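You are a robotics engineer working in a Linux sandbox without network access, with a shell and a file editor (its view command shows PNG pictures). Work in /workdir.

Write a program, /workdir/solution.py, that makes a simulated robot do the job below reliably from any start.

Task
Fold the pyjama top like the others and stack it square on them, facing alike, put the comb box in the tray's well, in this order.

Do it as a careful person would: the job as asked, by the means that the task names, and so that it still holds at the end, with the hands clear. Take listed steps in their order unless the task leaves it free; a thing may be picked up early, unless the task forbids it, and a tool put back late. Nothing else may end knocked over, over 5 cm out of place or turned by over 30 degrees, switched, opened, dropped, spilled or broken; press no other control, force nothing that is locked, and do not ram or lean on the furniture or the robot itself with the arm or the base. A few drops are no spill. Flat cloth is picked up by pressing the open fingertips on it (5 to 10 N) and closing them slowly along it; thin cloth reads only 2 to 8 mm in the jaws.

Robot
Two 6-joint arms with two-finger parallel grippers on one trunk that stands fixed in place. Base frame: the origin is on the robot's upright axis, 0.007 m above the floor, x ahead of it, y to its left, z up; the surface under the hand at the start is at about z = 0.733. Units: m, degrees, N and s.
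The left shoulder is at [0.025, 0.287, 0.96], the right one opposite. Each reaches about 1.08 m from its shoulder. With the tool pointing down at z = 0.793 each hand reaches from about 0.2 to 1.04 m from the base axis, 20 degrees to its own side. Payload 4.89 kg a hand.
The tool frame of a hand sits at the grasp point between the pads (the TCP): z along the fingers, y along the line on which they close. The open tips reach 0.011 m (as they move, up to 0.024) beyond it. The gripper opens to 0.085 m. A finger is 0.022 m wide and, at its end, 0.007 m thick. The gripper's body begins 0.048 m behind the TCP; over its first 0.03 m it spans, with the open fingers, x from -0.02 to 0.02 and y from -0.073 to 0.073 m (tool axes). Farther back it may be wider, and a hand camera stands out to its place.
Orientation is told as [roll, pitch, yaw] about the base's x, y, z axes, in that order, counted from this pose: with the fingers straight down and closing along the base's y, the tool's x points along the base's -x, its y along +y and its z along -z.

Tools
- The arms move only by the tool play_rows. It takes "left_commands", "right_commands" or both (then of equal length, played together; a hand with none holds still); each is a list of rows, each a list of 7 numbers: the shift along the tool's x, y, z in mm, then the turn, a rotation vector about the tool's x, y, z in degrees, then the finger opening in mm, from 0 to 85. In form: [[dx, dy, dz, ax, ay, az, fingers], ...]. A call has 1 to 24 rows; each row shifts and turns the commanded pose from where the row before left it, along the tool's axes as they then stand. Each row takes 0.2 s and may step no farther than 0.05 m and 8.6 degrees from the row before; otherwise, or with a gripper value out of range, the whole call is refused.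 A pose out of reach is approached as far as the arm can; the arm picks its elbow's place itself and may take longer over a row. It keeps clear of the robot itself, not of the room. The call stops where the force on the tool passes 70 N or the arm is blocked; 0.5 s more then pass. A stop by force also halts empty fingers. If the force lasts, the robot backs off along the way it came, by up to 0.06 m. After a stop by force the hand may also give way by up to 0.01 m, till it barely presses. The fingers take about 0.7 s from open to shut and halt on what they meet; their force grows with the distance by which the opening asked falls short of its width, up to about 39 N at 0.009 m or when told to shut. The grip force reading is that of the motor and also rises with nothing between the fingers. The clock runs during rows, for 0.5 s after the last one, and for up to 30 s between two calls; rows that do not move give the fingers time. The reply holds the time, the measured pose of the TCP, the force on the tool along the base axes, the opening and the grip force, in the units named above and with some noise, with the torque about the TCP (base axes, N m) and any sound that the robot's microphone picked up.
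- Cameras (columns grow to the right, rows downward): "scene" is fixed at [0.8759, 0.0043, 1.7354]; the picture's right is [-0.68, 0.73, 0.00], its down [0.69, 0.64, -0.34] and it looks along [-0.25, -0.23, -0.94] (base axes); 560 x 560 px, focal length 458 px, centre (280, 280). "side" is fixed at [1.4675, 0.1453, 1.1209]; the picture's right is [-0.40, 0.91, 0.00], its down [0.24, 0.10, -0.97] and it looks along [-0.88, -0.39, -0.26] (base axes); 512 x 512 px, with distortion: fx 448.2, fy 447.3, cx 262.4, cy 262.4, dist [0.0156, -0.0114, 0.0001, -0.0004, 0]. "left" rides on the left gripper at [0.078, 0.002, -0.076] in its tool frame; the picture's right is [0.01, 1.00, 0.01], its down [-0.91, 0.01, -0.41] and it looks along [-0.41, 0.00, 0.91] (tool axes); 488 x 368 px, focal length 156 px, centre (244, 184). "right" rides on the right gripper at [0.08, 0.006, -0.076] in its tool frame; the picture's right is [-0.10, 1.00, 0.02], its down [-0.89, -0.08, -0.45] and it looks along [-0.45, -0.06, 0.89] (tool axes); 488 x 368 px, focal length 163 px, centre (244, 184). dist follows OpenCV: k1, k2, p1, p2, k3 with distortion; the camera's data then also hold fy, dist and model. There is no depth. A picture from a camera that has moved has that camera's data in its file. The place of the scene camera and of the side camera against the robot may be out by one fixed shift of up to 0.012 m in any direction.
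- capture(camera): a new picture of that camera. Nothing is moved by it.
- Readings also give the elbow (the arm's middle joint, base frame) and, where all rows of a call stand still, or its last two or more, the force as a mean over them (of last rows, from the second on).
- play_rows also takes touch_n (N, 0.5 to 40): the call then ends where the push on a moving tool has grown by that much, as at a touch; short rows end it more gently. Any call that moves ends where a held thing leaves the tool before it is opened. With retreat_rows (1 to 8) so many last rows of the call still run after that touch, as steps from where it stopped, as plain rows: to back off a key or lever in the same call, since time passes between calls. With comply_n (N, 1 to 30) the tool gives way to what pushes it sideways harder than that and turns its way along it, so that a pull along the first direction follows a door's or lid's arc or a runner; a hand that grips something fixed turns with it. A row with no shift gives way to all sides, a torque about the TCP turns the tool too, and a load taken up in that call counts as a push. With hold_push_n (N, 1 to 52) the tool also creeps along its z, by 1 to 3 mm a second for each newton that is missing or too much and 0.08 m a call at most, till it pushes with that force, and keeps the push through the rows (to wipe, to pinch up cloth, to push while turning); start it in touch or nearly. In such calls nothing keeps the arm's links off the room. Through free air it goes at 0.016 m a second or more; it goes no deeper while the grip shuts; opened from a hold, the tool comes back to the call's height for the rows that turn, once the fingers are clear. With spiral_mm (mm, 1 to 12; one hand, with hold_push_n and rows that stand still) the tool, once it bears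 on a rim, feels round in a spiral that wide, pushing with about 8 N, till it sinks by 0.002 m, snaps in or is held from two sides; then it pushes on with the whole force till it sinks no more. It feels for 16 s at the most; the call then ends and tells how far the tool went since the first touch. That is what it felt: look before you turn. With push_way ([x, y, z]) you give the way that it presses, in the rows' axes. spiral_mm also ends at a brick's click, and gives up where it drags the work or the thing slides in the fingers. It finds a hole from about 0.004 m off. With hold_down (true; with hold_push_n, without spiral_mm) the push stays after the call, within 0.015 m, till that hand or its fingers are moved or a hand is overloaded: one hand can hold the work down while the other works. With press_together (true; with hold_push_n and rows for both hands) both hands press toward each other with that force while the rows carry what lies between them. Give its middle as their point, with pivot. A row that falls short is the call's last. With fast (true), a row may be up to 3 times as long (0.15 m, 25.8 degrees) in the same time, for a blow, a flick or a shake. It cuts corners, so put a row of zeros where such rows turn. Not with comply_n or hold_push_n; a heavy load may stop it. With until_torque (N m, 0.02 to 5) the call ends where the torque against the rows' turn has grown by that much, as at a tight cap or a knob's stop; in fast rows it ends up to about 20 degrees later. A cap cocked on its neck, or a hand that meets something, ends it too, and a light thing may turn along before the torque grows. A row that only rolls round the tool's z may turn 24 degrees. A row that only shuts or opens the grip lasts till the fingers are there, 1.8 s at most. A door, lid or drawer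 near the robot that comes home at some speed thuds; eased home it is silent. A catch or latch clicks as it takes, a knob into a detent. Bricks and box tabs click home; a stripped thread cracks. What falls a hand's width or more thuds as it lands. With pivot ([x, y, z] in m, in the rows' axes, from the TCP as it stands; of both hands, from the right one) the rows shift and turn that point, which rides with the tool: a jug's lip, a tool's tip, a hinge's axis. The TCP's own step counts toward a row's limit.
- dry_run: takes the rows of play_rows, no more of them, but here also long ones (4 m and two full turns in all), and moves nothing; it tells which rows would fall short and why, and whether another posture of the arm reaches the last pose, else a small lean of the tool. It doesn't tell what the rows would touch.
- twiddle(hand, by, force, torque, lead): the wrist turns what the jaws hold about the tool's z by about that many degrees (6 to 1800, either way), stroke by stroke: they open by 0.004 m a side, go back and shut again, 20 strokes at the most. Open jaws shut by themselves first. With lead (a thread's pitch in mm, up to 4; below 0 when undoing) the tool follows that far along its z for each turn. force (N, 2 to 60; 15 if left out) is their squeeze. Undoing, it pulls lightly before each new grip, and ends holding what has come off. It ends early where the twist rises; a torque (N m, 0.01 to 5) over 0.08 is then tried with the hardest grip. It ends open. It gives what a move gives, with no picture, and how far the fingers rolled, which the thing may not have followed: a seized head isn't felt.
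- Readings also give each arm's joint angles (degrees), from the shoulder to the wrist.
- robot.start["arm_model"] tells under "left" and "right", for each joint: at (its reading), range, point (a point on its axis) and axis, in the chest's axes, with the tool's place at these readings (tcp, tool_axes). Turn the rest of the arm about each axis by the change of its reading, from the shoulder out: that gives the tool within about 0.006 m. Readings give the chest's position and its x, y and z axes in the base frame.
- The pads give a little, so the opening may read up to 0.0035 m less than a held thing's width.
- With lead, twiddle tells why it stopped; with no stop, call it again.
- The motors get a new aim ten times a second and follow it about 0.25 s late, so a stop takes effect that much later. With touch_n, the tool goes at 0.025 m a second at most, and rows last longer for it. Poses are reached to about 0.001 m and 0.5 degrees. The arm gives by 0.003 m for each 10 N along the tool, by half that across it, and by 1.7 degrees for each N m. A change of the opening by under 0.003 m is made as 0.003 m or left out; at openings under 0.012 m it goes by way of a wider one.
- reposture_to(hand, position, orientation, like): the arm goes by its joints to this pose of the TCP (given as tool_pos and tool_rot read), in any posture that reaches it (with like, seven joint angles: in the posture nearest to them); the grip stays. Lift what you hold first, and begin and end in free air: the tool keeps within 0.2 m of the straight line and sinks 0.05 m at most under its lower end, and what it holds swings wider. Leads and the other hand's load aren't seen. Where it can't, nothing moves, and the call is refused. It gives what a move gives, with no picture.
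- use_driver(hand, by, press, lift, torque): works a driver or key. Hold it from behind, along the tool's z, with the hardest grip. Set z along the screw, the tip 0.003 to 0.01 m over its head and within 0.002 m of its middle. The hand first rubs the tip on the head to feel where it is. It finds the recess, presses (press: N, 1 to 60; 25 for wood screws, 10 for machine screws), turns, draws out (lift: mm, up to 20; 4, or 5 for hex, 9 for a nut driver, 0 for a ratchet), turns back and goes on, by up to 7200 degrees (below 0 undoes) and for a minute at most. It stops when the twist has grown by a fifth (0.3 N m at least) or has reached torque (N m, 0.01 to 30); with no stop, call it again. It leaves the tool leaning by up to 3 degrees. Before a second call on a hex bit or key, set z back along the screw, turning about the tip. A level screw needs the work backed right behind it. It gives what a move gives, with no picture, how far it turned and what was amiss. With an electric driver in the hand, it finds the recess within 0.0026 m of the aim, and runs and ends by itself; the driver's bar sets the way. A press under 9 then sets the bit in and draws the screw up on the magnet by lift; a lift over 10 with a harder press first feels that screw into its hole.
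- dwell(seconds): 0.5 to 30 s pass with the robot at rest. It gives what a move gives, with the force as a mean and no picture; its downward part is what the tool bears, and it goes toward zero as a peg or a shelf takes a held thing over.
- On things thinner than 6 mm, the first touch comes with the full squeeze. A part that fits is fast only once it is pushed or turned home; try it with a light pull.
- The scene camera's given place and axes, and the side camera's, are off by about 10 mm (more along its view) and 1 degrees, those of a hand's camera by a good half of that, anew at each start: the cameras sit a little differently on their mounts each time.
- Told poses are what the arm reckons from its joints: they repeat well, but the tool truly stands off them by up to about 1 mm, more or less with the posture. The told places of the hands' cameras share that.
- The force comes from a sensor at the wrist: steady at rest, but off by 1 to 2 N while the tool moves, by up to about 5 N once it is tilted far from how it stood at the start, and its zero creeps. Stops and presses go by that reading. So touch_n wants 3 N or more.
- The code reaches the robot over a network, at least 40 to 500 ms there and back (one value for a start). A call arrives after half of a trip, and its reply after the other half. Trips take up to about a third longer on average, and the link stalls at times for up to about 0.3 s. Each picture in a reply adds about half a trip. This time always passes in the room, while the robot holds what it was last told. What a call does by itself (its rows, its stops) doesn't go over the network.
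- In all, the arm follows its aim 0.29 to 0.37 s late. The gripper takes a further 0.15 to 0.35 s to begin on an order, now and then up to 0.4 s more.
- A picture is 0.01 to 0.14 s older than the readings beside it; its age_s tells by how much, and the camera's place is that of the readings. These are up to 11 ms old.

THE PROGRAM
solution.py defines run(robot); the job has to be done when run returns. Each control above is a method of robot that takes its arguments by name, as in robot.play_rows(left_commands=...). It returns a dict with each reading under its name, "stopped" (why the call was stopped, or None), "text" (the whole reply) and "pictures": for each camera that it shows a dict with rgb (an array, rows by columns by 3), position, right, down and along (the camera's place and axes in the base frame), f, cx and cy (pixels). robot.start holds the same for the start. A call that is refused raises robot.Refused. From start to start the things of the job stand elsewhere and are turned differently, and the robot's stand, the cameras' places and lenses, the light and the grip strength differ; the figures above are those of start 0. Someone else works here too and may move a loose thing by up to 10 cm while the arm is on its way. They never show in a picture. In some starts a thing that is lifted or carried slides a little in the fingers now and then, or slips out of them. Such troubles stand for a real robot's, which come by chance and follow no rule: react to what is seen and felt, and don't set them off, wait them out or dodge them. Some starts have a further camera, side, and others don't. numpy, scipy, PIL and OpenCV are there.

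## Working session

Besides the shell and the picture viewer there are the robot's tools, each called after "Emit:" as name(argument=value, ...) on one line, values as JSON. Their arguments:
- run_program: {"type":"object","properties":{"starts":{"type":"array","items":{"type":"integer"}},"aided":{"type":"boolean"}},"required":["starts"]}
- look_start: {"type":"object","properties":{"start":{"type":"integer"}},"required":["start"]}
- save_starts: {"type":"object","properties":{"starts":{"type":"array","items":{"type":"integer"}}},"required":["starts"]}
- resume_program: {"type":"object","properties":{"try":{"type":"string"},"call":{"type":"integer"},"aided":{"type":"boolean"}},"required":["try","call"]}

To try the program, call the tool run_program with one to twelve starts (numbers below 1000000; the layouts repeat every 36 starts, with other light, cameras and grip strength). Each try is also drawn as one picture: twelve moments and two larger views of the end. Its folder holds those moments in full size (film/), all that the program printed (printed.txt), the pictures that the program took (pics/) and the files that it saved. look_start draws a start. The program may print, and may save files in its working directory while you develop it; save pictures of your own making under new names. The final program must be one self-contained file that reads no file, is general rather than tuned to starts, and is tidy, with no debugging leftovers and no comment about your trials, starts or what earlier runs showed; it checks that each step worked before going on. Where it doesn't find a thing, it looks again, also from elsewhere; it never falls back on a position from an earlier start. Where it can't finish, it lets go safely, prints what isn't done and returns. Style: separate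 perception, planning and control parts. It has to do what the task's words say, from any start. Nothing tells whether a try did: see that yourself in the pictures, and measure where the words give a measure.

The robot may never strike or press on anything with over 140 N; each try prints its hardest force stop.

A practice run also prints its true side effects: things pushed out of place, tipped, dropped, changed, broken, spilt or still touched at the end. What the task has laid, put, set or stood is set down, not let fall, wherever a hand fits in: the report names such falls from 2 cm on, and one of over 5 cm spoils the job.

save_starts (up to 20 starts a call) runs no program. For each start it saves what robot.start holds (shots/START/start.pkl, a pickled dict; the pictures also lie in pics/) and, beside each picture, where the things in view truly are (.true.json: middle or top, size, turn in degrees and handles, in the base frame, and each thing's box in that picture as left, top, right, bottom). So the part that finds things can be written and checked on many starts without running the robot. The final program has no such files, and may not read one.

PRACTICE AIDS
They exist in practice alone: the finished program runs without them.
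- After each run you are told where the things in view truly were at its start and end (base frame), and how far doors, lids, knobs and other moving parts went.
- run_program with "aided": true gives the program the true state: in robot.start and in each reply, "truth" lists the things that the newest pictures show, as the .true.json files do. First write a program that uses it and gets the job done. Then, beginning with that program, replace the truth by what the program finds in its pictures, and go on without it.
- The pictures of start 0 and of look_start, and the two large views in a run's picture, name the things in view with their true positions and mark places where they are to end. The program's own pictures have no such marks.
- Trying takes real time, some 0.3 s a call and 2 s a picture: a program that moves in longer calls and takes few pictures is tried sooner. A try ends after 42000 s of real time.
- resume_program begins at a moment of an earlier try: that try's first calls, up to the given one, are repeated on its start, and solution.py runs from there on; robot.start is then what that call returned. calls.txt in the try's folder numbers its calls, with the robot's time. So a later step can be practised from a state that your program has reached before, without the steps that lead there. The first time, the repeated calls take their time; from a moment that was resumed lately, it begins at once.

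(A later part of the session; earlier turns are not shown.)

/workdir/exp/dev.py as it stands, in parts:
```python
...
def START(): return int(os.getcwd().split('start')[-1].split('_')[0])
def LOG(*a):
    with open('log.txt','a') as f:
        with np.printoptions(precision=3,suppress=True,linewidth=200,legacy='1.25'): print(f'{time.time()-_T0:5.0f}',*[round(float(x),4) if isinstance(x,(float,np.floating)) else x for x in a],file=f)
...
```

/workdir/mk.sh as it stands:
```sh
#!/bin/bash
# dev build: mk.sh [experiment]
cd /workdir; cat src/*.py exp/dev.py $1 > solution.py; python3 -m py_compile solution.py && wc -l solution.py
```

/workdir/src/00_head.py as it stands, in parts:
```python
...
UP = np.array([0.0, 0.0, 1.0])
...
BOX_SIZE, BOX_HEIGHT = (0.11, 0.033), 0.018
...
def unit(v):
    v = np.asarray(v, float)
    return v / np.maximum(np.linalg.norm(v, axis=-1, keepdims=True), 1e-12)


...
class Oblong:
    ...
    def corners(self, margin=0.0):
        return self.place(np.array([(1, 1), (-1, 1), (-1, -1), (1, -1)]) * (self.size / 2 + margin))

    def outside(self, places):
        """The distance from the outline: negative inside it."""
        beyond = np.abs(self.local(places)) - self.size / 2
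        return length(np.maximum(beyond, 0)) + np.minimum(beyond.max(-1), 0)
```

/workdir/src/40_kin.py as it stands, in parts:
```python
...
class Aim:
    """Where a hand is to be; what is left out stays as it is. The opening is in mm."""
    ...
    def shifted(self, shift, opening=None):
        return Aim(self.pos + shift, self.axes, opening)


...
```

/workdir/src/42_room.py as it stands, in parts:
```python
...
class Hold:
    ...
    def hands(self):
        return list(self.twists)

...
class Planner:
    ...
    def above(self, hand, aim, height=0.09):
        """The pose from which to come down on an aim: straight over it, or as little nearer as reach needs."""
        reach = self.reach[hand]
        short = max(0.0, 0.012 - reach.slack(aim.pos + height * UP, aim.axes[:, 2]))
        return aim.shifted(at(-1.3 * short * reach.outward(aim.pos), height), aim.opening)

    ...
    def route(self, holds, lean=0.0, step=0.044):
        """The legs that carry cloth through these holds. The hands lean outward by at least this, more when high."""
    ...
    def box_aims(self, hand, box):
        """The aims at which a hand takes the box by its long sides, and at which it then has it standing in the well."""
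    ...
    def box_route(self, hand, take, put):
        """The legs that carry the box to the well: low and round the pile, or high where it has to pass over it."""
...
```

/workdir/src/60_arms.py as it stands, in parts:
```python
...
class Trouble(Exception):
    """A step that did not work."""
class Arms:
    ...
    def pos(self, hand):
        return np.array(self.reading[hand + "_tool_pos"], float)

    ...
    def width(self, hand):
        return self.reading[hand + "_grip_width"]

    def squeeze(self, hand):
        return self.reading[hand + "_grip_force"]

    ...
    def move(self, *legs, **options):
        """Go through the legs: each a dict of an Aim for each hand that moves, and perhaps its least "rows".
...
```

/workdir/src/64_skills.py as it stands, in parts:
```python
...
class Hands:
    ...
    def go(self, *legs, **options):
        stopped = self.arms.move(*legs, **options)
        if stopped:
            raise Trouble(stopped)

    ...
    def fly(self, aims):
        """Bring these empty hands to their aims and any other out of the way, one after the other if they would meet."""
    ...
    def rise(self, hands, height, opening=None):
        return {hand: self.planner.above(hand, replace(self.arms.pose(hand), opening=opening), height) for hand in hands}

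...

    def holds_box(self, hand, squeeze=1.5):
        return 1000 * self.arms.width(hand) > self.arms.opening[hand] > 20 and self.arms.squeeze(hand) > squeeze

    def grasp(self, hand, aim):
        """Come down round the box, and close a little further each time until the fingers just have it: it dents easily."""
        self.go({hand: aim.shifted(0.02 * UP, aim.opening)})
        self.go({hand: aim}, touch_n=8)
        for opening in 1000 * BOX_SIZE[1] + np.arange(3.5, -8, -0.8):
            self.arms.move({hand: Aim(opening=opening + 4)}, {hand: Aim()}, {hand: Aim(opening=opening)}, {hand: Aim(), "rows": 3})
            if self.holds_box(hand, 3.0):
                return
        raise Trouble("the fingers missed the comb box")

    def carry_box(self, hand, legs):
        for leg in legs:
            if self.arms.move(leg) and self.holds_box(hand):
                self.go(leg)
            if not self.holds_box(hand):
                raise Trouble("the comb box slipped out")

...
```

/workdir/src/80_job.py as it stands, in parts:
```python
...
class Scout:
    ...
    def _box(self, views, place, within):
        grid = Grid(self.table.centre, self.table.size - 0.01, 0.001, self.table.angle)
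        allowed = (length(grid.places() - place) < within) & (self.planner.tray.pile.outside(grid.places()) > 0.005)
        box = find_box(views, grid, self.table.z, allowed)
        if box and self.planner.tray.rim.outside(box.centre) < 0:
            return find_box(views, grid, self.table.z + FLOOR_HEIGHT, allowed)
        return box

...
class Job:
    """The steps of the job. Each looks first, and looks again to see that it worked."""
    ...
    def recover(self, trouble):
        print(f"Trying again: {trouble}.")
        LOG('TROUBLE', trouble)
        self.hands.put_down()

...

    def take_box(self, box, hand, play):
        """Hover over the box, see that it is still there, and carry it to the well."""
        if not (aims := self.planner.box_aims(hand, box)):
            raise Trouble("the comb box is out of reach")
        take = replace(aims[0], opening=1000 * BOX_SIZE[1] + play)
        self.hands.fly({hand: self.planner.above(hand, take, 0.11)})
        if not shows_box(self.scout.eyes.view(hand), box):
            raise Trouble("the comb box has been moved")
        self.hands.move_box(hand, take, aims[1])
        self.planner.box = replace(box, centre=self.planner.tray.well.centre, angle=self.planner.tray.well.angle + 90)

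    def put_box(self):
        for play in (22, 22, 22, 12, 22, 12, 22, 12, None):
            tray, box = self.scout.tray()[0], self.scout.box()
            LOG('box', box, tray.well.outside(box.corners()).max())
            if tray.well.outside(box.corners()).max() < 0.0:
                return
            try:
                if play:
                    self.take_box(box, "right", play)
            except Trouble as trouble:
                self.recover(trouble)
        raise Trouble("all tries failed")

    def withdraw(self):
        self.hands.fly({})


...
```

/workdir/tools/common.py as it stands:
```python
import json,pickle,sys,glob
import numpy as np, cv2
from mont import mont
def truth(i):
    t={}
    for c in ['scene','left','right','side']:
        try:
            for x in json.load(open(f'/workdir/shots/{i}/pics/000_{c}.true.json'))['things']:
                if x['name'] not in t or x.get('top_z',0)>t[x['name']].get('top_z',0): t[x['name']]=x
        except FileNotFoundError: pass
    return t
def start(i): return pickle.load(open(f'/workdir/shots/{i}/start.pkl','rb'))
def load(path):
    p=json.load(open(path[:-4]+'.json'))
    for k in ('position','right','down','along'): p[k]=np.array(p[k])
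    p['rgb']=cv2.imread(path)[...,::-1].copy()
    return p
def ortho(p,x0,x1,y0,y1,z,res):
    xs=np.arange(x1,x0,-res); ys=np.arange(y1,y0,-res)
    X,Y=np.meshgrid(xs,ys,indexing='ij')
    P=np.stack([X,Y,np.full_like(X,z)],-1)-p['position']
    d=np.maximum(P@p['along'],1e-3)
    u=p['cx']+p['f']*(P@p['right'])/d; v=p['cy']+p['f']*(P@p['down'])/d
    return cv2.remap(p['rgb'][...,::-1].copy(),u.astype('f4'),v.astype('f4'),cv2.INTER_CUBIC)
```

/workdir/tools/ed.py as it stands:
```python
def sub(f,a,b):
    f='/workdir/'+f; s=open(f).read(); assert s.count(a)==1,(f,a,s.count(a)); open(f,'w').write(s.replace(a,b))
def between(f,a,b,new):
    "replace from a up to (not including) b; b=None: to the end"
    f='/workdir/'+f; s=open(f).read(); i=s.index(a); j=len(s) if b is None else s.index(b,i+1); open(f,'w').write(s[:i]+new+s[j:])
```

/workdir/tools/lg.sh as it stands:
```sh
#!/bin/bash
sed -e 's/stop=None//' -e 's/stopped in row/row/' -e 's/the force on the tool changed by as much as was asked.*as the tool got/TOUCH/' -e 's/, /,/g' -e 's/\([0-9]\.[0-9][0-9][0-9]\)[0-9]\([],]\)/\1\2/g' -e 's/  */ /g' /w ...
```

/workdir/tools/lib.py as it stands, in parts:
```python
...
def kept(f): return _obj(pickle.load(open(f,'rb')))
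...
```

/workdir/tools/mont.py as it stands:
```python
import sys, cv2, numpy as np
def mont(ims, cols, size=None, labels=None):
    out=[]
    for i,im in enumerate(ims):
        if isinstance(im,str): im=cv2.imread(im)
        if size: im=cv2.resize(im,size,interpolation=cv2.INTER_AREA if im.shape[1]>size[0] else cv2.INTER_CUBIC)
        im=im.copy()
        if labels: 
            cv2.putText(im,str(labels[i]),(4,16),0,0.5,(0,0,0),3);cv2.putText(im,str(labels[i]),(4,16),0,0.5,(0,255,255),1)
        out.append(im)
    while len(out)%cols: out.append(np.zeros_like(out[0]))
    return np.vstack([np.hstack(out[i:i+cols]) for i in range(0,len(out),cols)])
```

```bash
cd /workdir/tools && python3 - <<'E'
from ed import *
f='src/64_skills.py'
sub(f,'''        self.go({hand: aim}, touch_n=8)
        for opening''','''        if self.arms.move({hand: aim}, touch_n=6):
            self.go(self.rise([hand], 0.002))
        for opening''')
E
cd /workdir; cat exp/e18.py; cat > exp/e20.py <<'E'

def _run(robot):
    job=Job(robot); H=job.hands; P=job.planner
    tray,box=job.scout.tray()[0],job.scout.box()
    take,put=P.box_aims('right',box); take=replace(take,opening=55)
    H.fly({'right':P.above('right',take,.11)})
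    try:
        H.grasp('right',take); route=P.box_route('right',replace(take,opening=None),put)
        off=[-.045,-.03,-.02,-.01,-.003,.003,.01,.02,.03,.045][START()%10]
        way=unit(route[1]['right'].pos-route[2]['right'].pos); a=route[2]['right'].shifted(way*(tray.well.size[1]/2+.003+off))
        H.carry_box('right',route[:2]+[{'right':a}]); H.go({'right':Aim(opening=60)},{'right':Aim(),'rows':3},H.rise(['right'],.1)); LOG('DROPPED',off)
    except Trouble as t: job.recover(t)
    job.put_box()
E
./mk.sh exp/e20.py
```

```text
def run(robot):
    job=Job(Spy(robot)); job.put_box()
2068 solution.py
```

Emit:
run_program(starts=[150,151,152,153,154,155,156,157,158,159], aided=true)

```text
start 150: the program ran to its end; ended at 117 s after 72 calls; force stops 0; side effects: none; picture: runs/027_start150/film.png
truly, at the start (base frame, m): blue pyjama top middle [0.788, 0.1, 0.764], its own corners (two of the hem, then the upper outer ends) [[0.854, 0.169, 0.735], [0.796, 0.078, 0.734], [0.738, 0.142, 0.733], [0.815, 0.008, 0.74]], the middle of its top edge [0.676, 0.058, 0.749], 24% lying open; comb box middle [0.967, -0.425, 0.741], turned -78.0 degrees; tray's well top [0.766, -0.177, 0.737], turned -78.0 degrees
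truly, at the end (base frame, m): blue pyjama top middle [0.788, 0.1, 0.764], its own corners (two of the hem, then the upper outer ends) [[0.854, 0.169, 0.735], [0.796, 0.078, 0.734], [0.738, 0.142, 0.733], [0.815, 0.008, 0.74]], the middle of its top edge [0.676, 0.058, 0.749], 24% lying open; comb box middle [0.764, -0.177, 0.746], turned -79.0 degrees; tray's well top [0.766, -0.177, 0.737], turned -78.0 degrees; folded pyjama top middle [0.933, -0.14, 0.766]; bamboo tray middle [0.9, -0.149, 0.742], turned -78.0 degrees; folded pyjama top middle [0.937, -0.142, 0.747]

start 151: the program ran to its end; ended at 101 s after 65 calls; force stops 0; side effects: none; picture: runs/027_start151/film.png
truly, at the start (base frame, m): blue pyjama top middle [0.814, 0.097, 0.764], its own corners (two of the hem, then the upper outer ends) [[0.911, 0.125, 0.734], [0.82, 0.132, 0.732], [0.748, 0.172, 0.734], [0.844, 0.001, 0.732]], the middle of its top edge [0.718, 0.061, 0.741], 23% lying open; comb box middle [0.895, -0.512, 0.739], turned -88.0 degrees; tray's well top [0.705, -0.257, 0.735], turned -87.0 degrees; bamboo tray middle [0.839, -0.251, 0.74], turned -87.0 degrees; folded pyjama top middle [0.872, -0.248, 0.764]; folded pyjama top middle [0.875, -0.25, 0.745]
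truly, at the end (base frame, m): blue pyjama top middle [0.814, 0.097, 0.764], its own corners (two of the hem, then the upper outer ends) [[0.911, 0.125, 0.734], [0.82, 0.132, 0.732], [0.748, 0.172, 0.734], [0.844, 0.001, 0.732]], the middle of its top edge [0.718, 0.061, 0.741], 23% lying open; comb box middle [0.707, -0.257, 0.744], turned -87.0 degrees; tray's well top [0.706, -0.257, 0.735], turned -87.0 degrees; folded pyjama top middle [0.873, -0.248, 0.764]; bamboo tray middle [0.84, -0.251, 0.74], turned -87.0 degrees; folded pyjama top middle [0.876, -0.25, 0.745]; blue welcome box right inner wall middle [0.753, -0.237, 0.552], turned to -0.0 degrees (shut 90.0, open 0.0); blue welcome box right front ear middle [0.724, -0.133, 0.552], turned to -0.0 degrees (shut 90.0, open 0.0)
truly, parts that move: blue welcome box right inner wall turns from 90 (shut) to 0 (open) degrees: -0 at the start, -0 to -0 on the way, -0 at the end; blue welcome box right front ear turns from 90 (shut) to 0 (open) degrees: -0 at the start, -0 to -0 on the way, -0 at the end
Trying again: the fingers missed the comb box.

start 152: the program ran to its end; ended at 135 s after 71 calls; force stops 0; side effects: none; picture: runs/027_start152/film.png
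truly, at the start (base frame, m): blue pyjama top middle [0.772, 0.084, 0.778], its own corners (two of the hem, then the upper outer ends) [[0.794, 0.128, 0.748], [0.743, 0.091, 0.748], [0.674, 0.058, 0.747], [0.858, 0.065, 0.747]], the middle of its top edge [0.746, -0.03, 0.756], 22% lying open; comb box middle [0.903, -0.519, 0.755], turned -81.0 degrees; tray's well top [0.716, -0.184, 0.752], turned -86.0 degrees; bamboo tray middle [0.843, -0.175, 0.757], turned -86.0 degrees; folded pyjama top middle [0.874, -0.171, 0.781]
truly, at the end (base frame, m): blue pyjama top middle [0.772, 0.084, 0.778], its own corners (two of the hem, then the upper outer ends) [[0.794, 0.128, 0.748], [0.743, 0.091, 0.748], [0.674, 0.058, 0.747], [0.858, 0.065, 0.747]], the middle of its top edge [0.746, -0.03, 0.756], 22% lying open; comb box middle [0.716, -0.186, 0.761], turned -86.0 degrees; tray's well top [0.716, -0.184, 0.752], turned -86.0 degrees; folded pyjama top middle [0.874, -0.171, 0.781]; bamboo tray middle [0.843, -0.175, 0.757], turned -86.0 degrees; folded pyjama top middle [0.877, -0.173, 0.761]

start 153: the program ran to its end; ended at 93 s after 60 calls; force stops 0; side effects: none; picture: runs/027_start153/film.png
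truly, at the start (base frame, m): blue pyjama top middle [0.808, 0.076, 0.755], its own corners (two of the hem, then the upper outer ends) [[0.876, 0.084, 0.747], [0.861, 0.128, 0.746], [0.785, 0.191, 0.731], [0.896, 0.005, 0.731]], the middle of its top edge [0.763, 0.091, 0.732], 23% lying open; comb box middle [0.883, -0.524, 0.739], turned -102.0 degrees; tray's well top [0.76, -0.216, 0.735], turned -109.0 degrees; bamboo tray middle [0.88, -0.257, 0.74], turned -109.0 degrees; folded pyjama top middle [0.91, -0.265, 0.764]; folded pyjama top middle [0.913, -0.269, 0.744]
truly, at the end (base frame, m): blue pyjama top middle [0.808, 0.076, 0.755], its own corners (two of the hem, then the upper outer ends) [[0.876, 0.084, 0.747], [0.861, 0.128, 0.746], [0.785, 0.191, 0.731], [0.896, 0.005, 0.731]], the middle of its top edge [0.763, 0.091, 0.732], 23% lying open; comb box middle [0.762, -0.221, 0.744], turned 71.0 degrees; tray's well top [0.761, -0.215, 0.735], turned -109.0 degrees; folded pyjama top middle [0.91, -0.266, 0.764]; bamboo tray middle [0.881, -0.257, 0.74], turned -109.0 degrees; folded pyjama top middle [0.912, -0.269, 0.744]

start 154: the program ran to its end; ended at 120 s after 72 calls; force stops 0; side effects: none; picture: runs/027_start154/film.png
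truly, at the start (base frame, m): blue pyjama top middle [0.729, 0.127, 0.771], its own corners (two of the hem, then the upper outer ends) [[0.803, 0.192, 0.745], [0.696, 0.129, 0.751], [0.67, 0.221, 0.743], [0.8, 0.025, 0.743]], the middle of its top edge [0.654, 0.104, 0.749], 25% lying open; comb box middle [0.869, -0.453, 0.752], turned -114.0 degrees; tray's well top [0.699, -0.277, 0.747], turned -82.0 degrees; bamboo tray middle [0.823, -0.259, 0.752], turned -82.0 degrees
truly, at the end (base frame, m): blue pyjama top middle [0.729, 0.127, 0.771], its own corners (two of the hem, then the upper outer ends) [[0.803, 0.192, 0.745], [0.696, 0.129, 0.751], [0.67, 0.221, 0.743], [0.8, 0.025, 0.743]], the middle of its top edge [0.654, 0.104, 0.749], 25% lying open; comb box middle [0.706, -0.324, 0.757], turned 99.0 degrees; tray's well top [0.701, -0.277, 0.747], turned -82.0 degrees; folded pyjama top middle [0.856, -0.252, 0.776]; bamboo tray middle [0.825, -0.258, 0.752], turned -82.0 degrees; folded pyjama top middle [0.859, -0.254, 0.757]

start 155: the program ran to its end; ended at 139 s after 81 calls; force stops 0; side effects: none; picture: runs/027_start155/film.png
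truly, at the start (base frame, m): blue pyjama top middle [0.774, -0.117, 0.774], its own corners (two of the hem, then the upper outer ends) [[0.717, -0.186, 0.748], [0.775, -0.142, 0.747], [0.84, -0.185, 0.746], [0.719, -0.066, 0.746]], the middle of its top edge [0.866, -0.069, 0.759], 21% lying open; comb box middle [0.717, -0.652, 0.754], turned -77.0 degrees; tray's well top [0.712, -0.378, 0.75], turned -108.0 degrees
truly, at the end (base frame, m): blue pyjama top middle [0.774, -0.117, 0.774], its own corners (two of the hem, then the upper outer ends) [[0.717, -0.186, 0.748], [0.775, -0.142, 0.747], [0.84, -0.185, 0.746], [0.719, -0.066, 0.746]], the middle of its top edge [0.866, -0.069, 0.759], 21% lying open; comb box middle [0.712, -0.38, 0.758], turned -107.0 degrees; tray's well top [0.712, -0.378, 0.75], turned -108.0 degrees; folded pyjama top middle [0.862, -0.424, 0.779]; bamboo tray middle [0.831, -0.417, 0.755], turned -108.0 degrees; folded pyjama top middle [0.864, -0.428, 0.759]
Trying again: the comb box slipped out.

start 156: the program ran to its end; ended at 136 s after 87 calls; force stops 0; side effects: none; picture: runs/027_start156/film.png
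truly, at the start (base frame, m): blue pyjama top middle [0.782, 0.211, 0.769], its own corners (two of the hem, then the upper outer ends) [[0.874, 0.255, 0.739], [0.782, 0.247, 0.737], [0.705, 0.275, 0.739], [0.827, 0.121, 0.736]], the middle of its top edge [0.693, 0.16, 0.746], 23% lying open; comb box middle [0.953, -0.32, 0.744], turned -65.0 degrees; tray's well top [0.732, -0.125, 0.74], turned -75.0 degrees
truly, at the end (base frame, m): blue pyjama top middle [0.782, 0.211, 0.769], its own corners (two of the hem, then the upper outer ends) [[0.874, 0.255, 0.739], [0.782, 0.247, 0.737], [0.705, 0.275, 0.739], [0.827, 0.121, 0.736]], the middle of its top edge [0.693, 0.16, 0.746], 23% lying open; comb box middle [0.731, -0.125, 0.749], turned -75.0 degrees; tray's well top [0.731, -0.125, 0.74], turned -75.0 degrees; folded pyjama top middle [0.892, -0.079, 0.769]; bamboo tray middle [0.861, -0.09, 0.745], turned -75.0 degrees; folded pyjama top middle [0.896, -0.081, 0.75]

start 157: the program ran to its end; ended at 122 s after 65 calls; force stops 0; side effects: none; picture: runs/027_start157/film.png
truly, at the start (base frame, m): blue pyjama top middle [0.804, 0.182, 0.775], its own corners (two of the hem, then the upper outer ends) [[0.855, 0.254, 0.746], [0.798, 0.195, 0.746], [0.754, 0.242, 0.746], [0.872, 0.152, 0.746]], the middle of its top edge [0.719, 0.099, 0.757], 20% lying open; comb box middle [0.977, -0.392, 0.753], turned -58.0 degrees; tray's well top [0.811, -0.104, 0.75], turned -88.0 degrees; bamboo tray middle [0.947, -0.098, 0.755], turned -88.0 degrees; folded pyjama top middle [0.98, -0.095, 0.779]
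truly, at the end (base frame, m): blue pyjama top middle [0.804, 0.182, 0.775], its own corners (two of the hem, then the upper outer ends) [[0.855, 0.254, 0.746], [0.798, 0.195, 0.746], [0.754, 0.242, 0.746], [0.872, 0.152, 0.746]], the middle of its top edge [0.719, 0.099, 0.757], 20% lying open; comb box middle [0.811, -0.105, 0.759], turned 92.0 degrees; tray's well top [0.811, -0.104, 0.75], turned -88.0 degrees; folded pyjama top middle [0.98, -0.095, 0.779]; bamboo tray middle [0.947, -0.098, 0.755], turned -88.0 degrees; folded pyjama top middle [0.984, -0.098, 0.759]

start 158: the program ran to its end; ended at 104 s after 63 calls; force stops 0; side effects: none; picture: runs/027_start158/film.png
truly, at the start (base frame, m): blue pyjama top middle [0.798, 0.062, 0.772], its own corners (two of the hem, then the upper outer ends) [[0.719, 0.017, 0.746], [0.798, -0.014, 0.746], [0.91, 0.064, 0.746], [0.694, 0.076, 0.745]], the middle of its top edge [0.805, 0.123, 0.75], 22% lying open; comb box middle [0.97, -0.439, 0.753], turned -120.0 degrees; tray's well top [0.772, -0.195, 0.749], turned -82.0 degrees
truly, at the end (base frame, m): blue pyjama top middle [0.798, 0.062, 0.772], its own corners (two of the hem, then the upper outer ends) [[0.719, 0.017, 0.746], [0.798, -0.014, 0.746], [0.91, 0.064, 0.746], [0.694, 0.076, 0.745]], the middle of its top edge [0.805, 0.123, 0.75], 22% lying open; comb box middle [0.772, -0.183, 0.758], turned 97.0 degrees; tray's well top [0.771, -0.195, 0.749], turned -82.0 degrees; folded pyjama top middle [0.93, -0.172, 0.778]; bamboo tray middle [0.898, -0.178, 0.755], turned -82.0 degrees; folded pyjama top middle [0.933, -0.174, 0.759]

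start 159: the program ran to its end; ended at 110 s after 64 calls; force stops 0; side effects: guest comb broken; picture: runs/027_start159/film.png
truly, at the start (base frame, m): blue pyjama top middle [0.806, -0.095, 0.765], its own corners (two of the hem, then the upper outer ends) [[0.908, -0.089, 0.735], [0.82, -0.062, 0.733], [0.759, -0.008, 0.736], [0.815, -0.196, 0.733]], the middle of its top edge [0.705, -0.11, 0.742], 23% lying open; comb box middle [0.74, -0.629, 0.741], turned -105.0 degrees; tray's well top [0.646, -0.371, 0.737], turned -101.0 degrees; bamboo tray middle [0.777, -0.397, 0.742], turned -101.0 degrees; folded pyjama top middle [0.81, -0.401, 0.766]; folded pyjama top middle [0.812, -0.404, 0.746]
truly, at the end (base frame, m): blue pyjama top middle [0.806, -0.095, 0.765], its own corners (two of the hem, then the upper outer ends) [[0.908, -0.089, 0.735], [0.82, -0.062, 0.733], [0.759, -0.008, 0.736], [0.815, -0.196, 0.733]], the middle of its top edge [0.705, -0.11, 0.742], 23% lying open; comb box middle [0.647, -0.37, 0.746], turned 79.0 degrees; tray's well top [0.646, -0.371, 0.737], turned -101.0 degrees; folded pyjama top middle [0.81, -0.401, 0.766]; bamboo tray middle [0.777, -0.397, 0.742], turned -101.0 degrees; folded pyjama top middle [0.812, -0.404, 0.746]
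Trying again: the comb box slipped out.
```

```bash
cd /workdir && for s in 159 154; do echo == $s; sed -n '/sides.: /,$p' runs/027_start$s/log.txt | sed 's/l:\[.*r:/r:/; s/; the commanded.*  r:/ r:/; s/stop=None//; s/^ *[0-9]* *//; s/stopped in //' | grep -v "keep\|follow" | cut -c1-200; done; for d in runs/025_* runs/026_* runs/027_*; do echo -n "$d: "; sed -n '/sides.: /,/DONE/p' $d/log.txt | grep -o "w0.0[23][0-9]* g[0-9.]*$" | awk '{g=substr($2,2)+0; if(g>m)m=g} END{print m}'; done | sed 's/runs.//' | tr '\n' ' '
```

```text
== 159
{'sides': 2.0973831071364595}
#40 t=60.2   r:[0.7314, -0.6262, 0.7811][-0.3, 0.1, -94.6] F[-0.8, -0.1, 0.8] w0.0557 g0.1
#41 t=61.8   r:[0.7312, -0.6262, 0.7611][0.2, -0.1, -94.6] F[0.3, -0.1, 0.8] w0.0557 g0.2
#42 t=65.0   r:[0.7312, -0.6262, 0.7611][0.2, -0.1, -94.6] F[0.4, -0.2, 0.8] w0.0367 g0.1
#43 t=67.0   r:[0.7312, -0.6262, 0.7611][0.2, -0.1, -94.6] F[0.3, 0.0, 0.8] w0.0355 g0.0
#44 t=69.0   r:[0.7312, -0.6262, 0.7611][0.2, -0.1, -94.6] F[0.3, -0.1, 0.9] w0.0348 g0.1
#45 t=71.0   r:[0.7312, -0.6262, 0.7611][0.2, -0.1, -94.6] F[0.2, -0.3, 0.8] w0.0341 g0.1
#46 t=73.2   r:[0.7312, -0.6262, 0.7611][0.2, -0.1, -94.6] F[0.2, -0.1, 0.8] w0.0341 g0.2
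#47 t=75.6   r:[0.7312, -0.6262, 0.7611][0.2, -0.1, -94.6] F[0.2, 0.0, 0.4] w0.0329 g0.1
#48 t=78.0   r:[0.7312, -0.6262, 0.7612][0.2, -0.1, -94.6] F[0.4, -0.2, 1.2] w0.0319 g0.7
#49 t=80.3   r:[0.7312, -0.6262, 0.7612][0.2, -0.1, -95.1] F[-0.2, -0.1, 0.9] w0.0319 g1.5
#50 t=82.9 stop=row 6 (right hand): the held thing left the tool r:[0.7312, -0.6262, 0.7615][0.2, -0.1, -94.7] F[-0.2, -0.3, 0.8] w0.0324 g0.1
#51 t=84.9   r:[0.7312, -0.6262, 0.7615][0.2, -0.1, -94.8] F[-0.1, -0.5, 1.0] w0.0288 g0.1
#52 t=87.3   r:[0.7312, -0.6262, 0.7616][0.2, -0.1, -94.8] F[-0.1, -0.4, 0.9] w0.0283 g1.2
#53 t=89.7   r:[0.7312, -0.6262, 0.7616][0.2, -0.1, -94.8] F[-0.2, -0.4, 0.8] w0.0283 g2.9
#54 t=91.9   r:[0.7312, -0.6262, 0.7616][0.2, -0.1, -94.8] F[-0.2, -0.1, 1.1] w0.0283 g6.1
#55 t=92.9   r:[0.7313, -0.6253, 0.7973][0.1, -0.1, -94.8] F[-0.8, -0.4, 0.3] w0.0283 g5.7
#56 t=98.1   r:[0.6023, -0.6014, 0.7975][0.0, -0.2, 78.8] F[0.0, -0.5, -0.9] w0.0281 g5.0
#57 t=99.9   r:[0.646, -0.369, 0.8026][0.0, 0.1, 79.2] F[-0.3, -0.5, 0.2] w0.0281 g5.8
#58 t=100.9   r:[0.6465, -0.3703, 0.7913][0.0, -0.1, 79.2] F[-0.3, 0.1, -0.1] w0.0281 g5.2
#59 t=102.8 stop=row 1 (right hand): the force on the tool changed by as much as was asked r:[0.6469, -0.3699, 0.7699][0.1, -0.1, 78.8] F[-0.4, -0.3, 1.1] w0.0281 g5.9
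#60 t=105.7   r:[0.647, -0.3697, 0.8908][-0.1, -0.1, 78.7] F[0.1, -0.1, -0.1] w0.0367 g0.1
#61 t=107.5   r:[0.8437, -0.4043, 1.0306][-0.1, 10.1, -8.5] F[0.0, 0.1, 0.1] w0.0852 g0.1
#63 t=109.9   r:[0.7104, -0.3787, 0.9006][0.0, 10.0, -8.4] F[-0.5, 0.5, 0.0] w0.0852 g0.1
box Oblong(centre=array([ 0.646, -0.369]), angle=78.6382628334979, size=array([0.107, 0.027]), z=0.75748377380962) -0.0195
== 154
{'sides': 1.8593189656291738}
#47 t=73.1   r:[0.7148, -0.3848, 0.7899][0.0, 0.2, -82.1] F[-0.2, 0.3, 0.4] w0.0551 g0.1
#48 t=74.4 stop=row 1 (right hand): the force on the tool changed by as much as was asked r:[0.7153, -0.3845, 0.7821][0.0, 0.1, -82.1] F[-0.4, 1.4, 3.3] w0.0554 g0.3
#49 t=75.5   r:[0.7147, -0.3849, 0.7839][0.1, 0.1, -82.1] F[-0.8, 1.4, 0.3] w0.0551 g0.0
#50 t=78.2   r:[0.7151, -0.3848, 0.7851][0.0, 0.0, -82.1] F[-0.1, 0.7, 3.4] w0.0364 g0.0
#51 t=80.5   r:[0.7152, -0.3848, 0.7852][0.0, 0.0, -82.1] F[-0.3, 0.5, 4.2] w0.0356 g0.0
#52 t=82.8   r:[0.7153, -0.3848, 0.7852][0.0, 0.0, -82.1] F[-0.8, 0.0, 3.7] w0.0353 g0.0
#53 t=85.3   r:[0.7151, -0.3846, 0.7854][0.0, 0.0, -82.1] F[-0.8, 0.3, 3.3] w0.0338 g0.1
#54 t=87.8   r:[0.7149, -0.3845, 0.7854][0.0, 0.0, -82.1] F[-0.6, 0.3, 5.0] w0.0331 g0.1
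#55 t=91.2   r:[0.7154, -0.3843, 0.7855][0.0, -0.1, -82.1] F[-0.7, 0.1, 3.7] w0.0328 g0.1
#56 t=93.5   r:[0.7156, -0.3841, 0.7858][0.0, 0.0, -82.0] F[-0.5, 0.3, 4.7] w0.031 g2.6
#57 t=96.2   r:[0.7154, -0.384, 0.7858][0.0, 0.0, -82.1] F[0.1, 0.7, 0.5] w0.0317 g0.1
#58 t=98.7   r:[0.7154, -0.384, 0.7858][0.0, 0.0, -82.1] F[-0.2, 0.7, 0.9] w0.031 g0.0
#59 t=101.6   r:[0.7154, -0.384, 0.7859][0.0, 0.0, -82.1] F[-0.4, 0.4, 0.4] w0.0302 g5.0
#60 t=102.9   r:[0.7144, -0.3859, 0.8878][-0.1, 0.0, -82.1] F[-0.3, 0.6, -0.4] w0.0302 g5.2
#61 t=104.2   r:[0.6995, -0.2768, 0.8945][0.1, -0.4, -81.7] F[-0.2, 0.3, -0.1] w0.0302 g4.8
#62 t=105.3   r:[0.6989, -0.2764, 0.8005][0.1, 0.3, -81.1] F[-0.3, 0.7, 0.7] w0.0302 g4.8
#63 t=106.9 stop=row 1 (right hand): the force on the tool changed by as much as was asked r:[0.699, -0.2767, 0.7856][0.0, 0.1, -81.3] F[-0.1, 0.6, 1.0] w0.0302 g4.8
#64 t=108.2   r:[0.699, -0.2769, 0.8951][-0.1, -0.1, -81.8] F[-0.4, 0.0, -0.1] w0.0302 g4.8
#65 t=109.5   r:[0.7162, -0.3852, 0.8902][-0.1, -0.1, -81.8] F[-0.6, 0.8, -0.2] w0.0302 g4.9
#66 t=110.7   r:[0.7149, -0.3842, 0.7947][0.3, 0.0, -82.3] F[0.0, 0.4, 0.2] w0.0302 g4.3
#67 t=112.1 stop=row 1 (right hand): the force on the tool changed by as much as was asked r:[0.7151, -0.3844, 0.7857][0.0, 0.0, -82.3] F[-0.2, 0.8, 1.1] w0.0302 g14.3
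#68 t=115.0   r:[0.7144, -0.3855, 0.9054][0.0, 0.0, -82.3] F[0.4, 0.9, -0.2] w0.0396 g0.0
#69 t=117.5   r:[0.8379, -0.259, 1.0483][0.1, -0.3, 2.0] F[-0.3, 0.9, -0.2] w0.0853 g0.0
#71 t=119.5   r:[0.7641, -0.2756, 0.9093][0.2, 10.0, 1.0] F[0.4, 0.4, 0.1] w0.0853 g0.0
box Oblong(centre=array([ 0.706, -0.325]), angle=98.69384160430437, size=array([0.104, 0.029]), z=0.7662285919164866) -0.0052
025_start103: 5.6 025_start109: 4.3 025_start111: 11.9 025_start73: 9.8 025_start74: 6 025_start77: 7 026_start108: 4.6 026_start112: 6.5 026_start114: 4.5 026_start118: 7 026_start120: 7 026_start122: 3.9 026_start124: 7.6 026_start131: 4.7 026_start137: 3.8 026_start141: 6.2 026_start142: 3.3 026_start143: 4.4 027_start150: 9.3 027_start151: 6.7 027_start152: 3.4 027_start153: 5 027_start154: 14.3 027_start155: 13.4 027_start156: 10.8 027_start157: 3.8 027_start158: 3.5 027_start159: 6.1 
```

```bash
cd /workdir && sed -n '/keep 3/,/sides.: /p' runs/027_start159/log.txt | sed 's/l:\[.*r:/r:/; s/; the commanded.*  r:/ r:/; s/stop=None//; s/^ *[0-9]* *//; s/stopped in //' | grep -v "keep\|follow" | cut -c1-200; cd tools; python3 - <<'E'
import sys; sys.argv=['x']
from lib import *
for r in ('027_start159','024_start73'):
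  for f in sorted(glob.glob(f'/workdir/runs/{r}/k*_box.pkl')):
    k=kept(f); print(f[-25:],k['call'],[t for t in k['truth'] if 'comb' in t['name']], k['box'].size)
E
grep -n "#5[0-1] \|#49 " ../runs/027_start159/log.txt | cut -c1-200; sed -n 48,52p ../runs/027_start159/calls.txt | cut -c1-600
```

```text
#19 t=22.3   r:[0.74, -0.6263, 0.8718][0.2, -0.4, -105.4] F[0.0, -0.2, 1.3] w0.0552 g0.0
#20 t=23.5   r:[0.7414, -0.6266, 0.7818][-0.1, 0.2, -105.3] F[0.4, -0.1, 0.5] w0.0552 g0.0
#21 t=25.3   r:[0.7395, -0.6276, 0.7616][-0.1, 0.2, -105.3] F[0.1, -0.1, 0.9] w0.0552 g0.1
#22 t=27.9   r:[0.7394, -0.6276, 0.7616][-0.1, 0.2, -105.3] F[0.2, -0.2, 0.9] w0.0365 g0.1
#23 t=30.3   r:[0.7394, -0.6276, 0.7616][-0.1, 0.2, -105.3] F[0.0, -0.4, 0.9] w0.0355 g0.1
#24 t=32.3   r:[0.7394, -0.6276, 0.7616][-0.1, 0.2, -105.3] F[0.1, -0.2, 1.0] w0.0348 g0.2
#25 t=34.3   r:[0.7394, -0.6276, 0.7616][-0.1, 0.2, -105.3] F[0.1, 0.1, 0.5] w0.0341 g0.1
#26 t=36.7   r:[0.7394, -0.6276, 0.7616][-0.1, 0.2, -105.3] F[0.2, 0.2, 0.6] w0.0341 g0.0
#27 t=39.1   r:[0.7394, -0.6276, 0.7616][-0.1, 0.2, -105.3] F[0.6, 0.4, 0.7] w0.0329 g0.0
#28 t=41.1   r:[0.7394, -0.6276, 0.7616][-0.1, 0.2, -105.3] F[0.0, 0.9, 0.7] w0.0319 g0.0
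#29 t=43.1   r:[0.7394, -0.6276, 0.7616][-0.1, 0.2, -105.3] F[0.1, 1.0, 0.6] w0.0317 g2.9
#30 t=45.3   r:[0.7394, -0.6276, 0.7616][-0.1, 0.2, -105.3] F[0.3, 0.7, 0.8] w0.0312 g7.7
#31 t=46.3   r:[0.74, -0.6274, 0.7973][0.3, -0.4, -105.3] F[0.0, 0.0, -0.4] w0.0312 g8.0
#32 t=47.9 stop=row 5 (right hand): the held thing left the tool r:[0.7149, -0.6225, 0.7971][0.1, -0.3, -71.7] F[-0.1, 0.1, -0.1] w0.0295 g0.0
TROUBLE the comb box slipped out
#33 t=50.1   r:[0.7145, -0.6222, 0.917][0.0, -0.3, -71.6] F[0.0, -0.3, 0.1] w0.0535 g0.0
#34 t=52.6   r:[0.8431, -0.4054, 1.0316][0.0, 9.9, -8.9] F[0.0, 0.3, 0.1] w0.0852 g0.0
#36 t=55.8   r:[0.7986, -0.6571, 0.8998][0.0, 10.1, -27.6] F[-0.2, 0.4, 0.2] w0.0852 g0.1
box Oblong(centre=array([ 0.732, -0.626]), angle=85.19351179931783, size=array([0.106, 0.03 ]), z=0.75248377380962) 0.2084
#38 t=58.8   r:[0.7317, -0.6261, 0.8716][0.2, -0.1, -95.1] F[0.0, -0.3, 0.1] w0.0557 g0.1
{'sides': 2.0973831071364595}
/027_start159/k03_box.pkl 18 [{'name': 'comb box', 'centre': [0.74, -0.629, 0.741], 'size': [0.109, 0.032, 0.019], 'yaw': -105.0, 'tilt': 0, 'foot_top_z': [0.732, 0.751]}] [0.107 0.03 ]
/027_start159/k05_box.pkl 37 [{'name': 'comb box', 'centre': [0.732, -0.627, 0.741], 'size': [0.109, 0.032, 0.019], 'yaw': -95.0, 'tilt': 0, 'foot_top_z': [0.732, 0.751]}] [0.106 0.03 ]
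/027_start159/k07_box.pkl 64 [{'name': 'comb box', 'centre': [0.647, -0.37, 0.746], 'size': [0.109, 0.032, 0.019], 'yaw': 79.0, 'tilt': 0, 'foot_top_z': [0.737, 0.756]}] [0.107 0.027]
s/024_start73/k35_box.pkl 268 [{'name': 'comb box', 'centre': [0.834, -0.574, 0.74], 'size': [0.115, 0.034, 0.017], 'yaw': -104.0, 'tilt': 0, 'foot_top_z': [0.731, 0.748]}] [0.114 0.031]
s/024_start73/k44_box.pkl 303 [{'name': 'comb box', 'centre': [0.834, -0.574, 0.74], 'size': [0.115, 0.034, 0.017], 'yaw': -104.0, 'tilt': 0, 'foot_top_z': [0.731, 0.748]}] [0.113 0.03 ]
s/024_start73/k46_box.pkl 313 [{'name': 'comb box', 'centre': [0.837, -0.575, 0.74], 'size': [0.115, 0.034, 0.017], 'yaw': -103.0, 'tilt': 0, 'foot_top_z': [0.731, 0.748]}] [0.114 0.026]
s/024_start73/k48_box.pkl 327 [{'name': 'comb box', 'centre': [0.699, -0.316, 0.745], 'size': [0.115, 0.034, 0.017], 'yaw': -91.0, 'tilt': 0, 'foot_top_z': [0.736, 0.754]}] [0.114 0.026]
47:   82       #49 t=80.3 stop=None  l:[0.5798, 0.4989, 1.0152][0.0, -10.2, 23.3] F[-0.6, 0.1, 0.5] w0.0852 g0.0 r:[0.7312, -0.6262, 0.7612][0.2, -0.1, -95.1] F[-0.2, -0.1, 0.9] w0.0319 g1.5
48:   85       #50 t=82.9 stop=stopped in row 6 (right hand): the held thing left the tool; the commanded pose is now the measured one  l:[0.5798, 0.4989, 1.0152][0.0, -10.2, 23.3] F[-0.6, 0.2, 0.4] w
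49:   87       #51 t=84.9 stop=None  l:[0.5798, 0.4989, 1.0152][0.0, -10.2, 23.3] F[-0.5, 0.2, 0.6] w0.0852 g0.1 r:[0.7312, -0.6262, 0.7615][0.2, -0.1, -94.8] F[-0.1, -0.5, 1.0] w0.0288 g0.1
48 78.0 s play_rows
49 80.3 s play_rows
50 82.9 s play_rows
51 84.9 s play_rows
52 87.3 s play_rows
```

```bash
cd /workdir && for d in runs/024_* runs/025_* runs/026_* runs/027_*; do echo -n "${d#runs/}: "; sed -n '/keep [0-9]* box/,/DONE/p' $d/log.txt | sed -n '/box Oblong\|keep 3 box/,$p' | grep " w0.0[23][0-9]* g[0-9.]*$" | awk '{g=substr($NF,2)+0; w=substr($(NF-1),2)*1000; if(g>0.45||/left the tool/) printf "%s%.1f/%.1f ", (/left the tool/?"!":""), w, g}'; echo; done
```

```text
024_start100: 33.5/8.3 33.5/8.2 33.5/7.9 33.5/8.8 
024_start103: 33.6/6.6 33.2/24.9 33.2/25.3 33.2/24.9 33.2/24.4 33.2/24.6 
024_start73: !32.0/0.2 28.5/1.0 27.5/25.1 27.5/24.7 27.5/24.9 27.5/24.9 
024_start74: 30.8/20.6 30.8/20.5 30.8/20.6 30.8/20.4 
024_start75: 29.6/6.0 29.6/15.1 29.6/15.1 29.6/14.6 29.6/15.1 
024_start77: 33.3/1.1 32.3/16.3 32.3/16.8 32.3/16.4 32.3/16.8 32.3/16.4 
024_start80: 29.7/4.4 29.1/19.6 29.1/19.3 29.1/19.6 29.1/19.9 29.1/19.5 
024_start83: 31.9/10.5 31.9/11.0 31.9/10.3 31.9/11.0 31.9/10.4 
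024_start85: 31.4/3.0 30.7/11.1 30.7/11.2 30.7/10.9 30.7/11.6 30.7/12.0 
024_start92: 34.4/5.3 34.0/14.5 34.0/14.3 34.0/15.5 34.0/14.7 34.0/15.0 
024_start94: 33.2/11.7 33.2/11.7 33.2/11.7 33.2/11.5 33.2/11.7 
024_start99: 30.0/10.0 30.0/9.7 30.0/9.4 30.0/9.5 
025_start103: 33.6/1.0 33.6/4.9 33.6/5.5 33.6/5.6 33.6/5.5 33.6/5.4 
025_start109: 33.2/3.9 33.2/3.1 33.2/4.3 33.2/4.2 
025_start111: 30.0/1.2 !30.0/3.4 30.0/2.1 !29.6/11.0 !29.6/3.7 29.6/3.5 29.6/3.4 29.6/3.5 29.6/3.1 29.6/11.9 
025_start73: 33.6/1.5 33.6/1.9 33.3/9.2 33.3/9.8 33.3/9.7 33.3/9.0 
025_start74: 31.2/2.3 31.2/5.8 31.2/5.8 31.2/6.0 31.2/5.9 
025_start77: 37.1/0.5 33.3/2.4 32.6/6.2 32.6/6.8 32.6/6.0 32.6/5.9 32.6/7.0 
026_start108: 30.0/2.5 !29.0/1.8 29.0/4.6 29.0/4.0 !28.1/0.1 29.0/4.0 29.0/4.2 29.0/3.5 29.0/3.6 29.0/3.5 29.0/3.3 
026_start112: 32.4/0.5 !32.0/2.4 32.0/5.4 32.0/5.5 !30.0/0.0 32.0/1.4 32.0/5.4 32.0/5.4 32.0/6.5 32.0/5.6 32.0/5.6 32.0/5.3 
026_start114: 29.7/0.7 29.7/2.2 29.7/3.7 29.7/4.1 29.7/4.1 29.7/3.4 29.7/4.0 29.7/4.5 
026_start118: 30.9/1.4 !31.3/2.0 30.4/6.6 30.4/5.9 30.4/6.1 30.4/6.7 30.4/7.0 30.4/6.8 
026_start120: 34.0/1.5 34.0/2.0 34.0/6.3 34.0/6.5 34.0/6.9 34.0/7.0 34.0/6.3 34.0/6.4 
026_start122: 30.8/0.5 30.8/3.6 30.8/3.0 30.8/3.6 30.8/3.5 30.8/3.8 30.8/3.9 
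026_start124: 30.4/1.8 30.1/7.6 30.1/7.3 30.1/7.6 30.1/7.4 30.1/7.2 30.1/6.9 
026_start131: 29.7/1.5 29.0/4.3 29.0/3.8 29.0/4.7 29.0/4.7 29.0/4.5 29.0/4.3 
026_start137: 32.3/3.2 32.3/3.2 32.3/3.7 32.3/3.8 32.3/2.8 32.3/3.4 
026_start141: 30.4/2.2 30.4/6.2 30.4/6.0 30.4/5.9 30.4/5.6 30.4/6.0 30.4/5.6 
026_start142: 30.4/1.3 30.4/3.2 30.4/3.1 30.4/3.0 30.4/3.2 30.4/3.1 30.4/3.3 
026_start143: 34.0/0.6 33.5/2.4 33.5/4.4 33.5/4.2 33.5/3.8 !31.6/0.1 
027_start150: 29.5/1.9 29.5/3.1 29.5/3.0 29.5/3.2 29.5/3.1 !38.0/0.5 29.2/9.3 29.2/9.3 29.2/9.3 29.2/9.2 29.2/9.3 
027_start151: 36.0/0.5 34.3/0.8 33.6/0.7 33.1/2.0 33.1/5.9 33.1/6.7 33.1/6.1 33.1/6.6 33.1/6.0 33.1/6.4 
027_start152: 29.9/1.1 !29.6/7.6 29.6/7.8 29.6/7.9 29.6/7.6 29.9/1.9 29.9/3.4 29.9/3.1 29.9/3.3 29.9/2.9 29.6/2.9 
027_start153: 32.8/3.1 32.8/3.1 32.8/2.8 32.8/3.4 36.0/0.5 34.4/0.6 33.6/0.5 33.3/5.0 33.3/4.3 33.3/3.6 33.3/4.0 32.8/2.5 
027_start154: 31.0/0.9 !30.2/2.9 30.2/7.3 30.2/7.6 30.2/7.3 30.2/7.2 31.0/2.6 30.2/5.0 30.2/5.2 30.2/4.8 30.2/4.8 30.2/4.8 30.2/4.8 30.2/4.9 30.2/4.3 30.2/14.3 
027_start155: 32.4/3.2 32.4/1.8 32.4/2.1 32.4/2.6 32.4/2.2 32.0/13.4 32.0/1.7 32.0/3.5 32.0/3.8 32.0/3.3 32.0/3.0 32.0/4.1 32.0/3.3 
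027_start156: 34.1/1.5 34.1/3.9 34.1/4.1 34.1/3.9 34.1/3.9 33.5/10.8 34.1/6.8 34.1/8.8 34.1/9.2 34.1/9.2 34.1/9.0 34.1/8.8 34.1/9.1 34.1/9.2 34.1/8.9 34.1/9.1 34.1/9.3 34.1/9.1 34.1/1.9 33.5/4.0 33.5/4.4 33.5/4.1 33.5/4.2 33.5/4.7 33.5/7.1 
027_start157: 31.2/0.9 30.8/3.5 30.8/4.0 30.8/3.7 30.8/3.3 31.6/2.0 31.6/3.1 31.6/3.6 31.6/3.8 31.6/3.3 31.6/3.1 30.8/1.6 
027_start158: 30.7/3.7 30.7/4.2 30.7/3.8 30.7/3.7 32.8/0.7 32.5/3.1 32.5/3.5 32.5/3.4 32.5/2.7 32.5/3.0 
027_start159: 31.7/2.9 31.2/7.7 31.2/8.0 !29.5/0.0 31.9/0.7 31.9/1.5 !32.4/0.1 28.3/1.2 28.3/2.9 28.3/6.1 28.3/5.7 28.1/5.0 28.1/5.8 28.1/5.2 28.1/5.9 
```

```bash
cd /workdir/tools && python3 - <<'E'
from ed import *
f='src/64_skills.py'
between(f,'    def holds_box(',None,'''    def holds_box(self, hand):
        return 20 < self.arms.opening[hand] < 1000 * self.arms.width(hand) < 40 and self.arms.squeeze(hand) > 0.8

    def grasp(self, hand, aim, squeeze):
        """Come down round the box, and close a little further each time until the fingers just have it: it dents easily."""
        self.go({hand: aim.shifted(0.03 * UP, aim.opening)})
        if self.arms.move({hand: aim}, touch_n=6):
            self.go(self.rise([hand], 0.004))
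        for opening in 1000 * BOX_SIZE[1] + np.arange(3, -8, -0.5):
            for asked in (opening + 4, opening):
                self.arms.move({hand: Aim(opening=asked)}, {hand: Aim(), "rows": 2})
            if self.arms.squeeze(hand) > squeeze:
                return
        raise Trouble("the fingers missed the comb box")

    def carry_box(self, hand, legs):
        for leg in legs:
            if self.arms.move(leg):
                if not self.holds_box(hand):
                    raise Trouble("the comb box slipped out")
                self.go(leg)

    def set_down(self, hand, aim):
        """Lower the box until it stands, and tell whether that is at about the aim's height."""
        self.arms.move({hand: aim.shifted(-0.001 * UP)}, touch_n=4)
        return self.arms.pos(hand)[2] < aim.pos[2] + 0.02

    def move_box(self, hand, take, put, squeeze):
        """Carry the box to the well and stand it there; if it meets something on the way down, take it back."""
        self.grasp(hand, take, squeeze)
        route = self.planner.box_route(hand, replace(take, opening=None), put)
        self.carry_box(hand, route)
        if not self.set_down(hand, put):
            self.carry_box(hand, route[::-1])
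            self.set_down(hand, take)
        opening = 1000 * self.arms.width(hand) + 9
        self.go({**self.rise([hand], 0.001, opening), "rows": 2}, {hand: Aim(), "rows": 3}, self.rise([hand], 0.12))
''')
f='src/80_job.py'
sub(f,'def take_box(self, box, hand, play):','def take_box(self, box, hand, play, squeeze):')
sub(f,'self.hands.move_box(hand, take, aims[1])','self.hands.move_box(hand, take, aims[1], squeeze)')
between(f,'    def put_box(','    def withdraw(','''    def box_in_well(self):
        tray, box = self.scout.tray()[0], self.scout.box()
        LOG('box', box, tray.well.outside(box.corners()).max())
        return tray.well.outside(box.corners()).max() < 0.0

    def put_box(self):
        tries = [(22, 1.2), (22, 1.2), (22, 1.6), (12, 1.6), (22, 2.0), (12, 2.0), (22, 3.0), (12, 3.0)]
        while not self.box_in_well():
            if not tries:
                raise Trouble("all tries failed")
            try:
                self.take_box(self.planner.box, "right", *tries.pop(0))
            except Trouble as trouble:
                self.recover(trouble)

''')
E
cd /workdir; ./mk.sh exp/e18.py
```

```text
2060 solution.py
```

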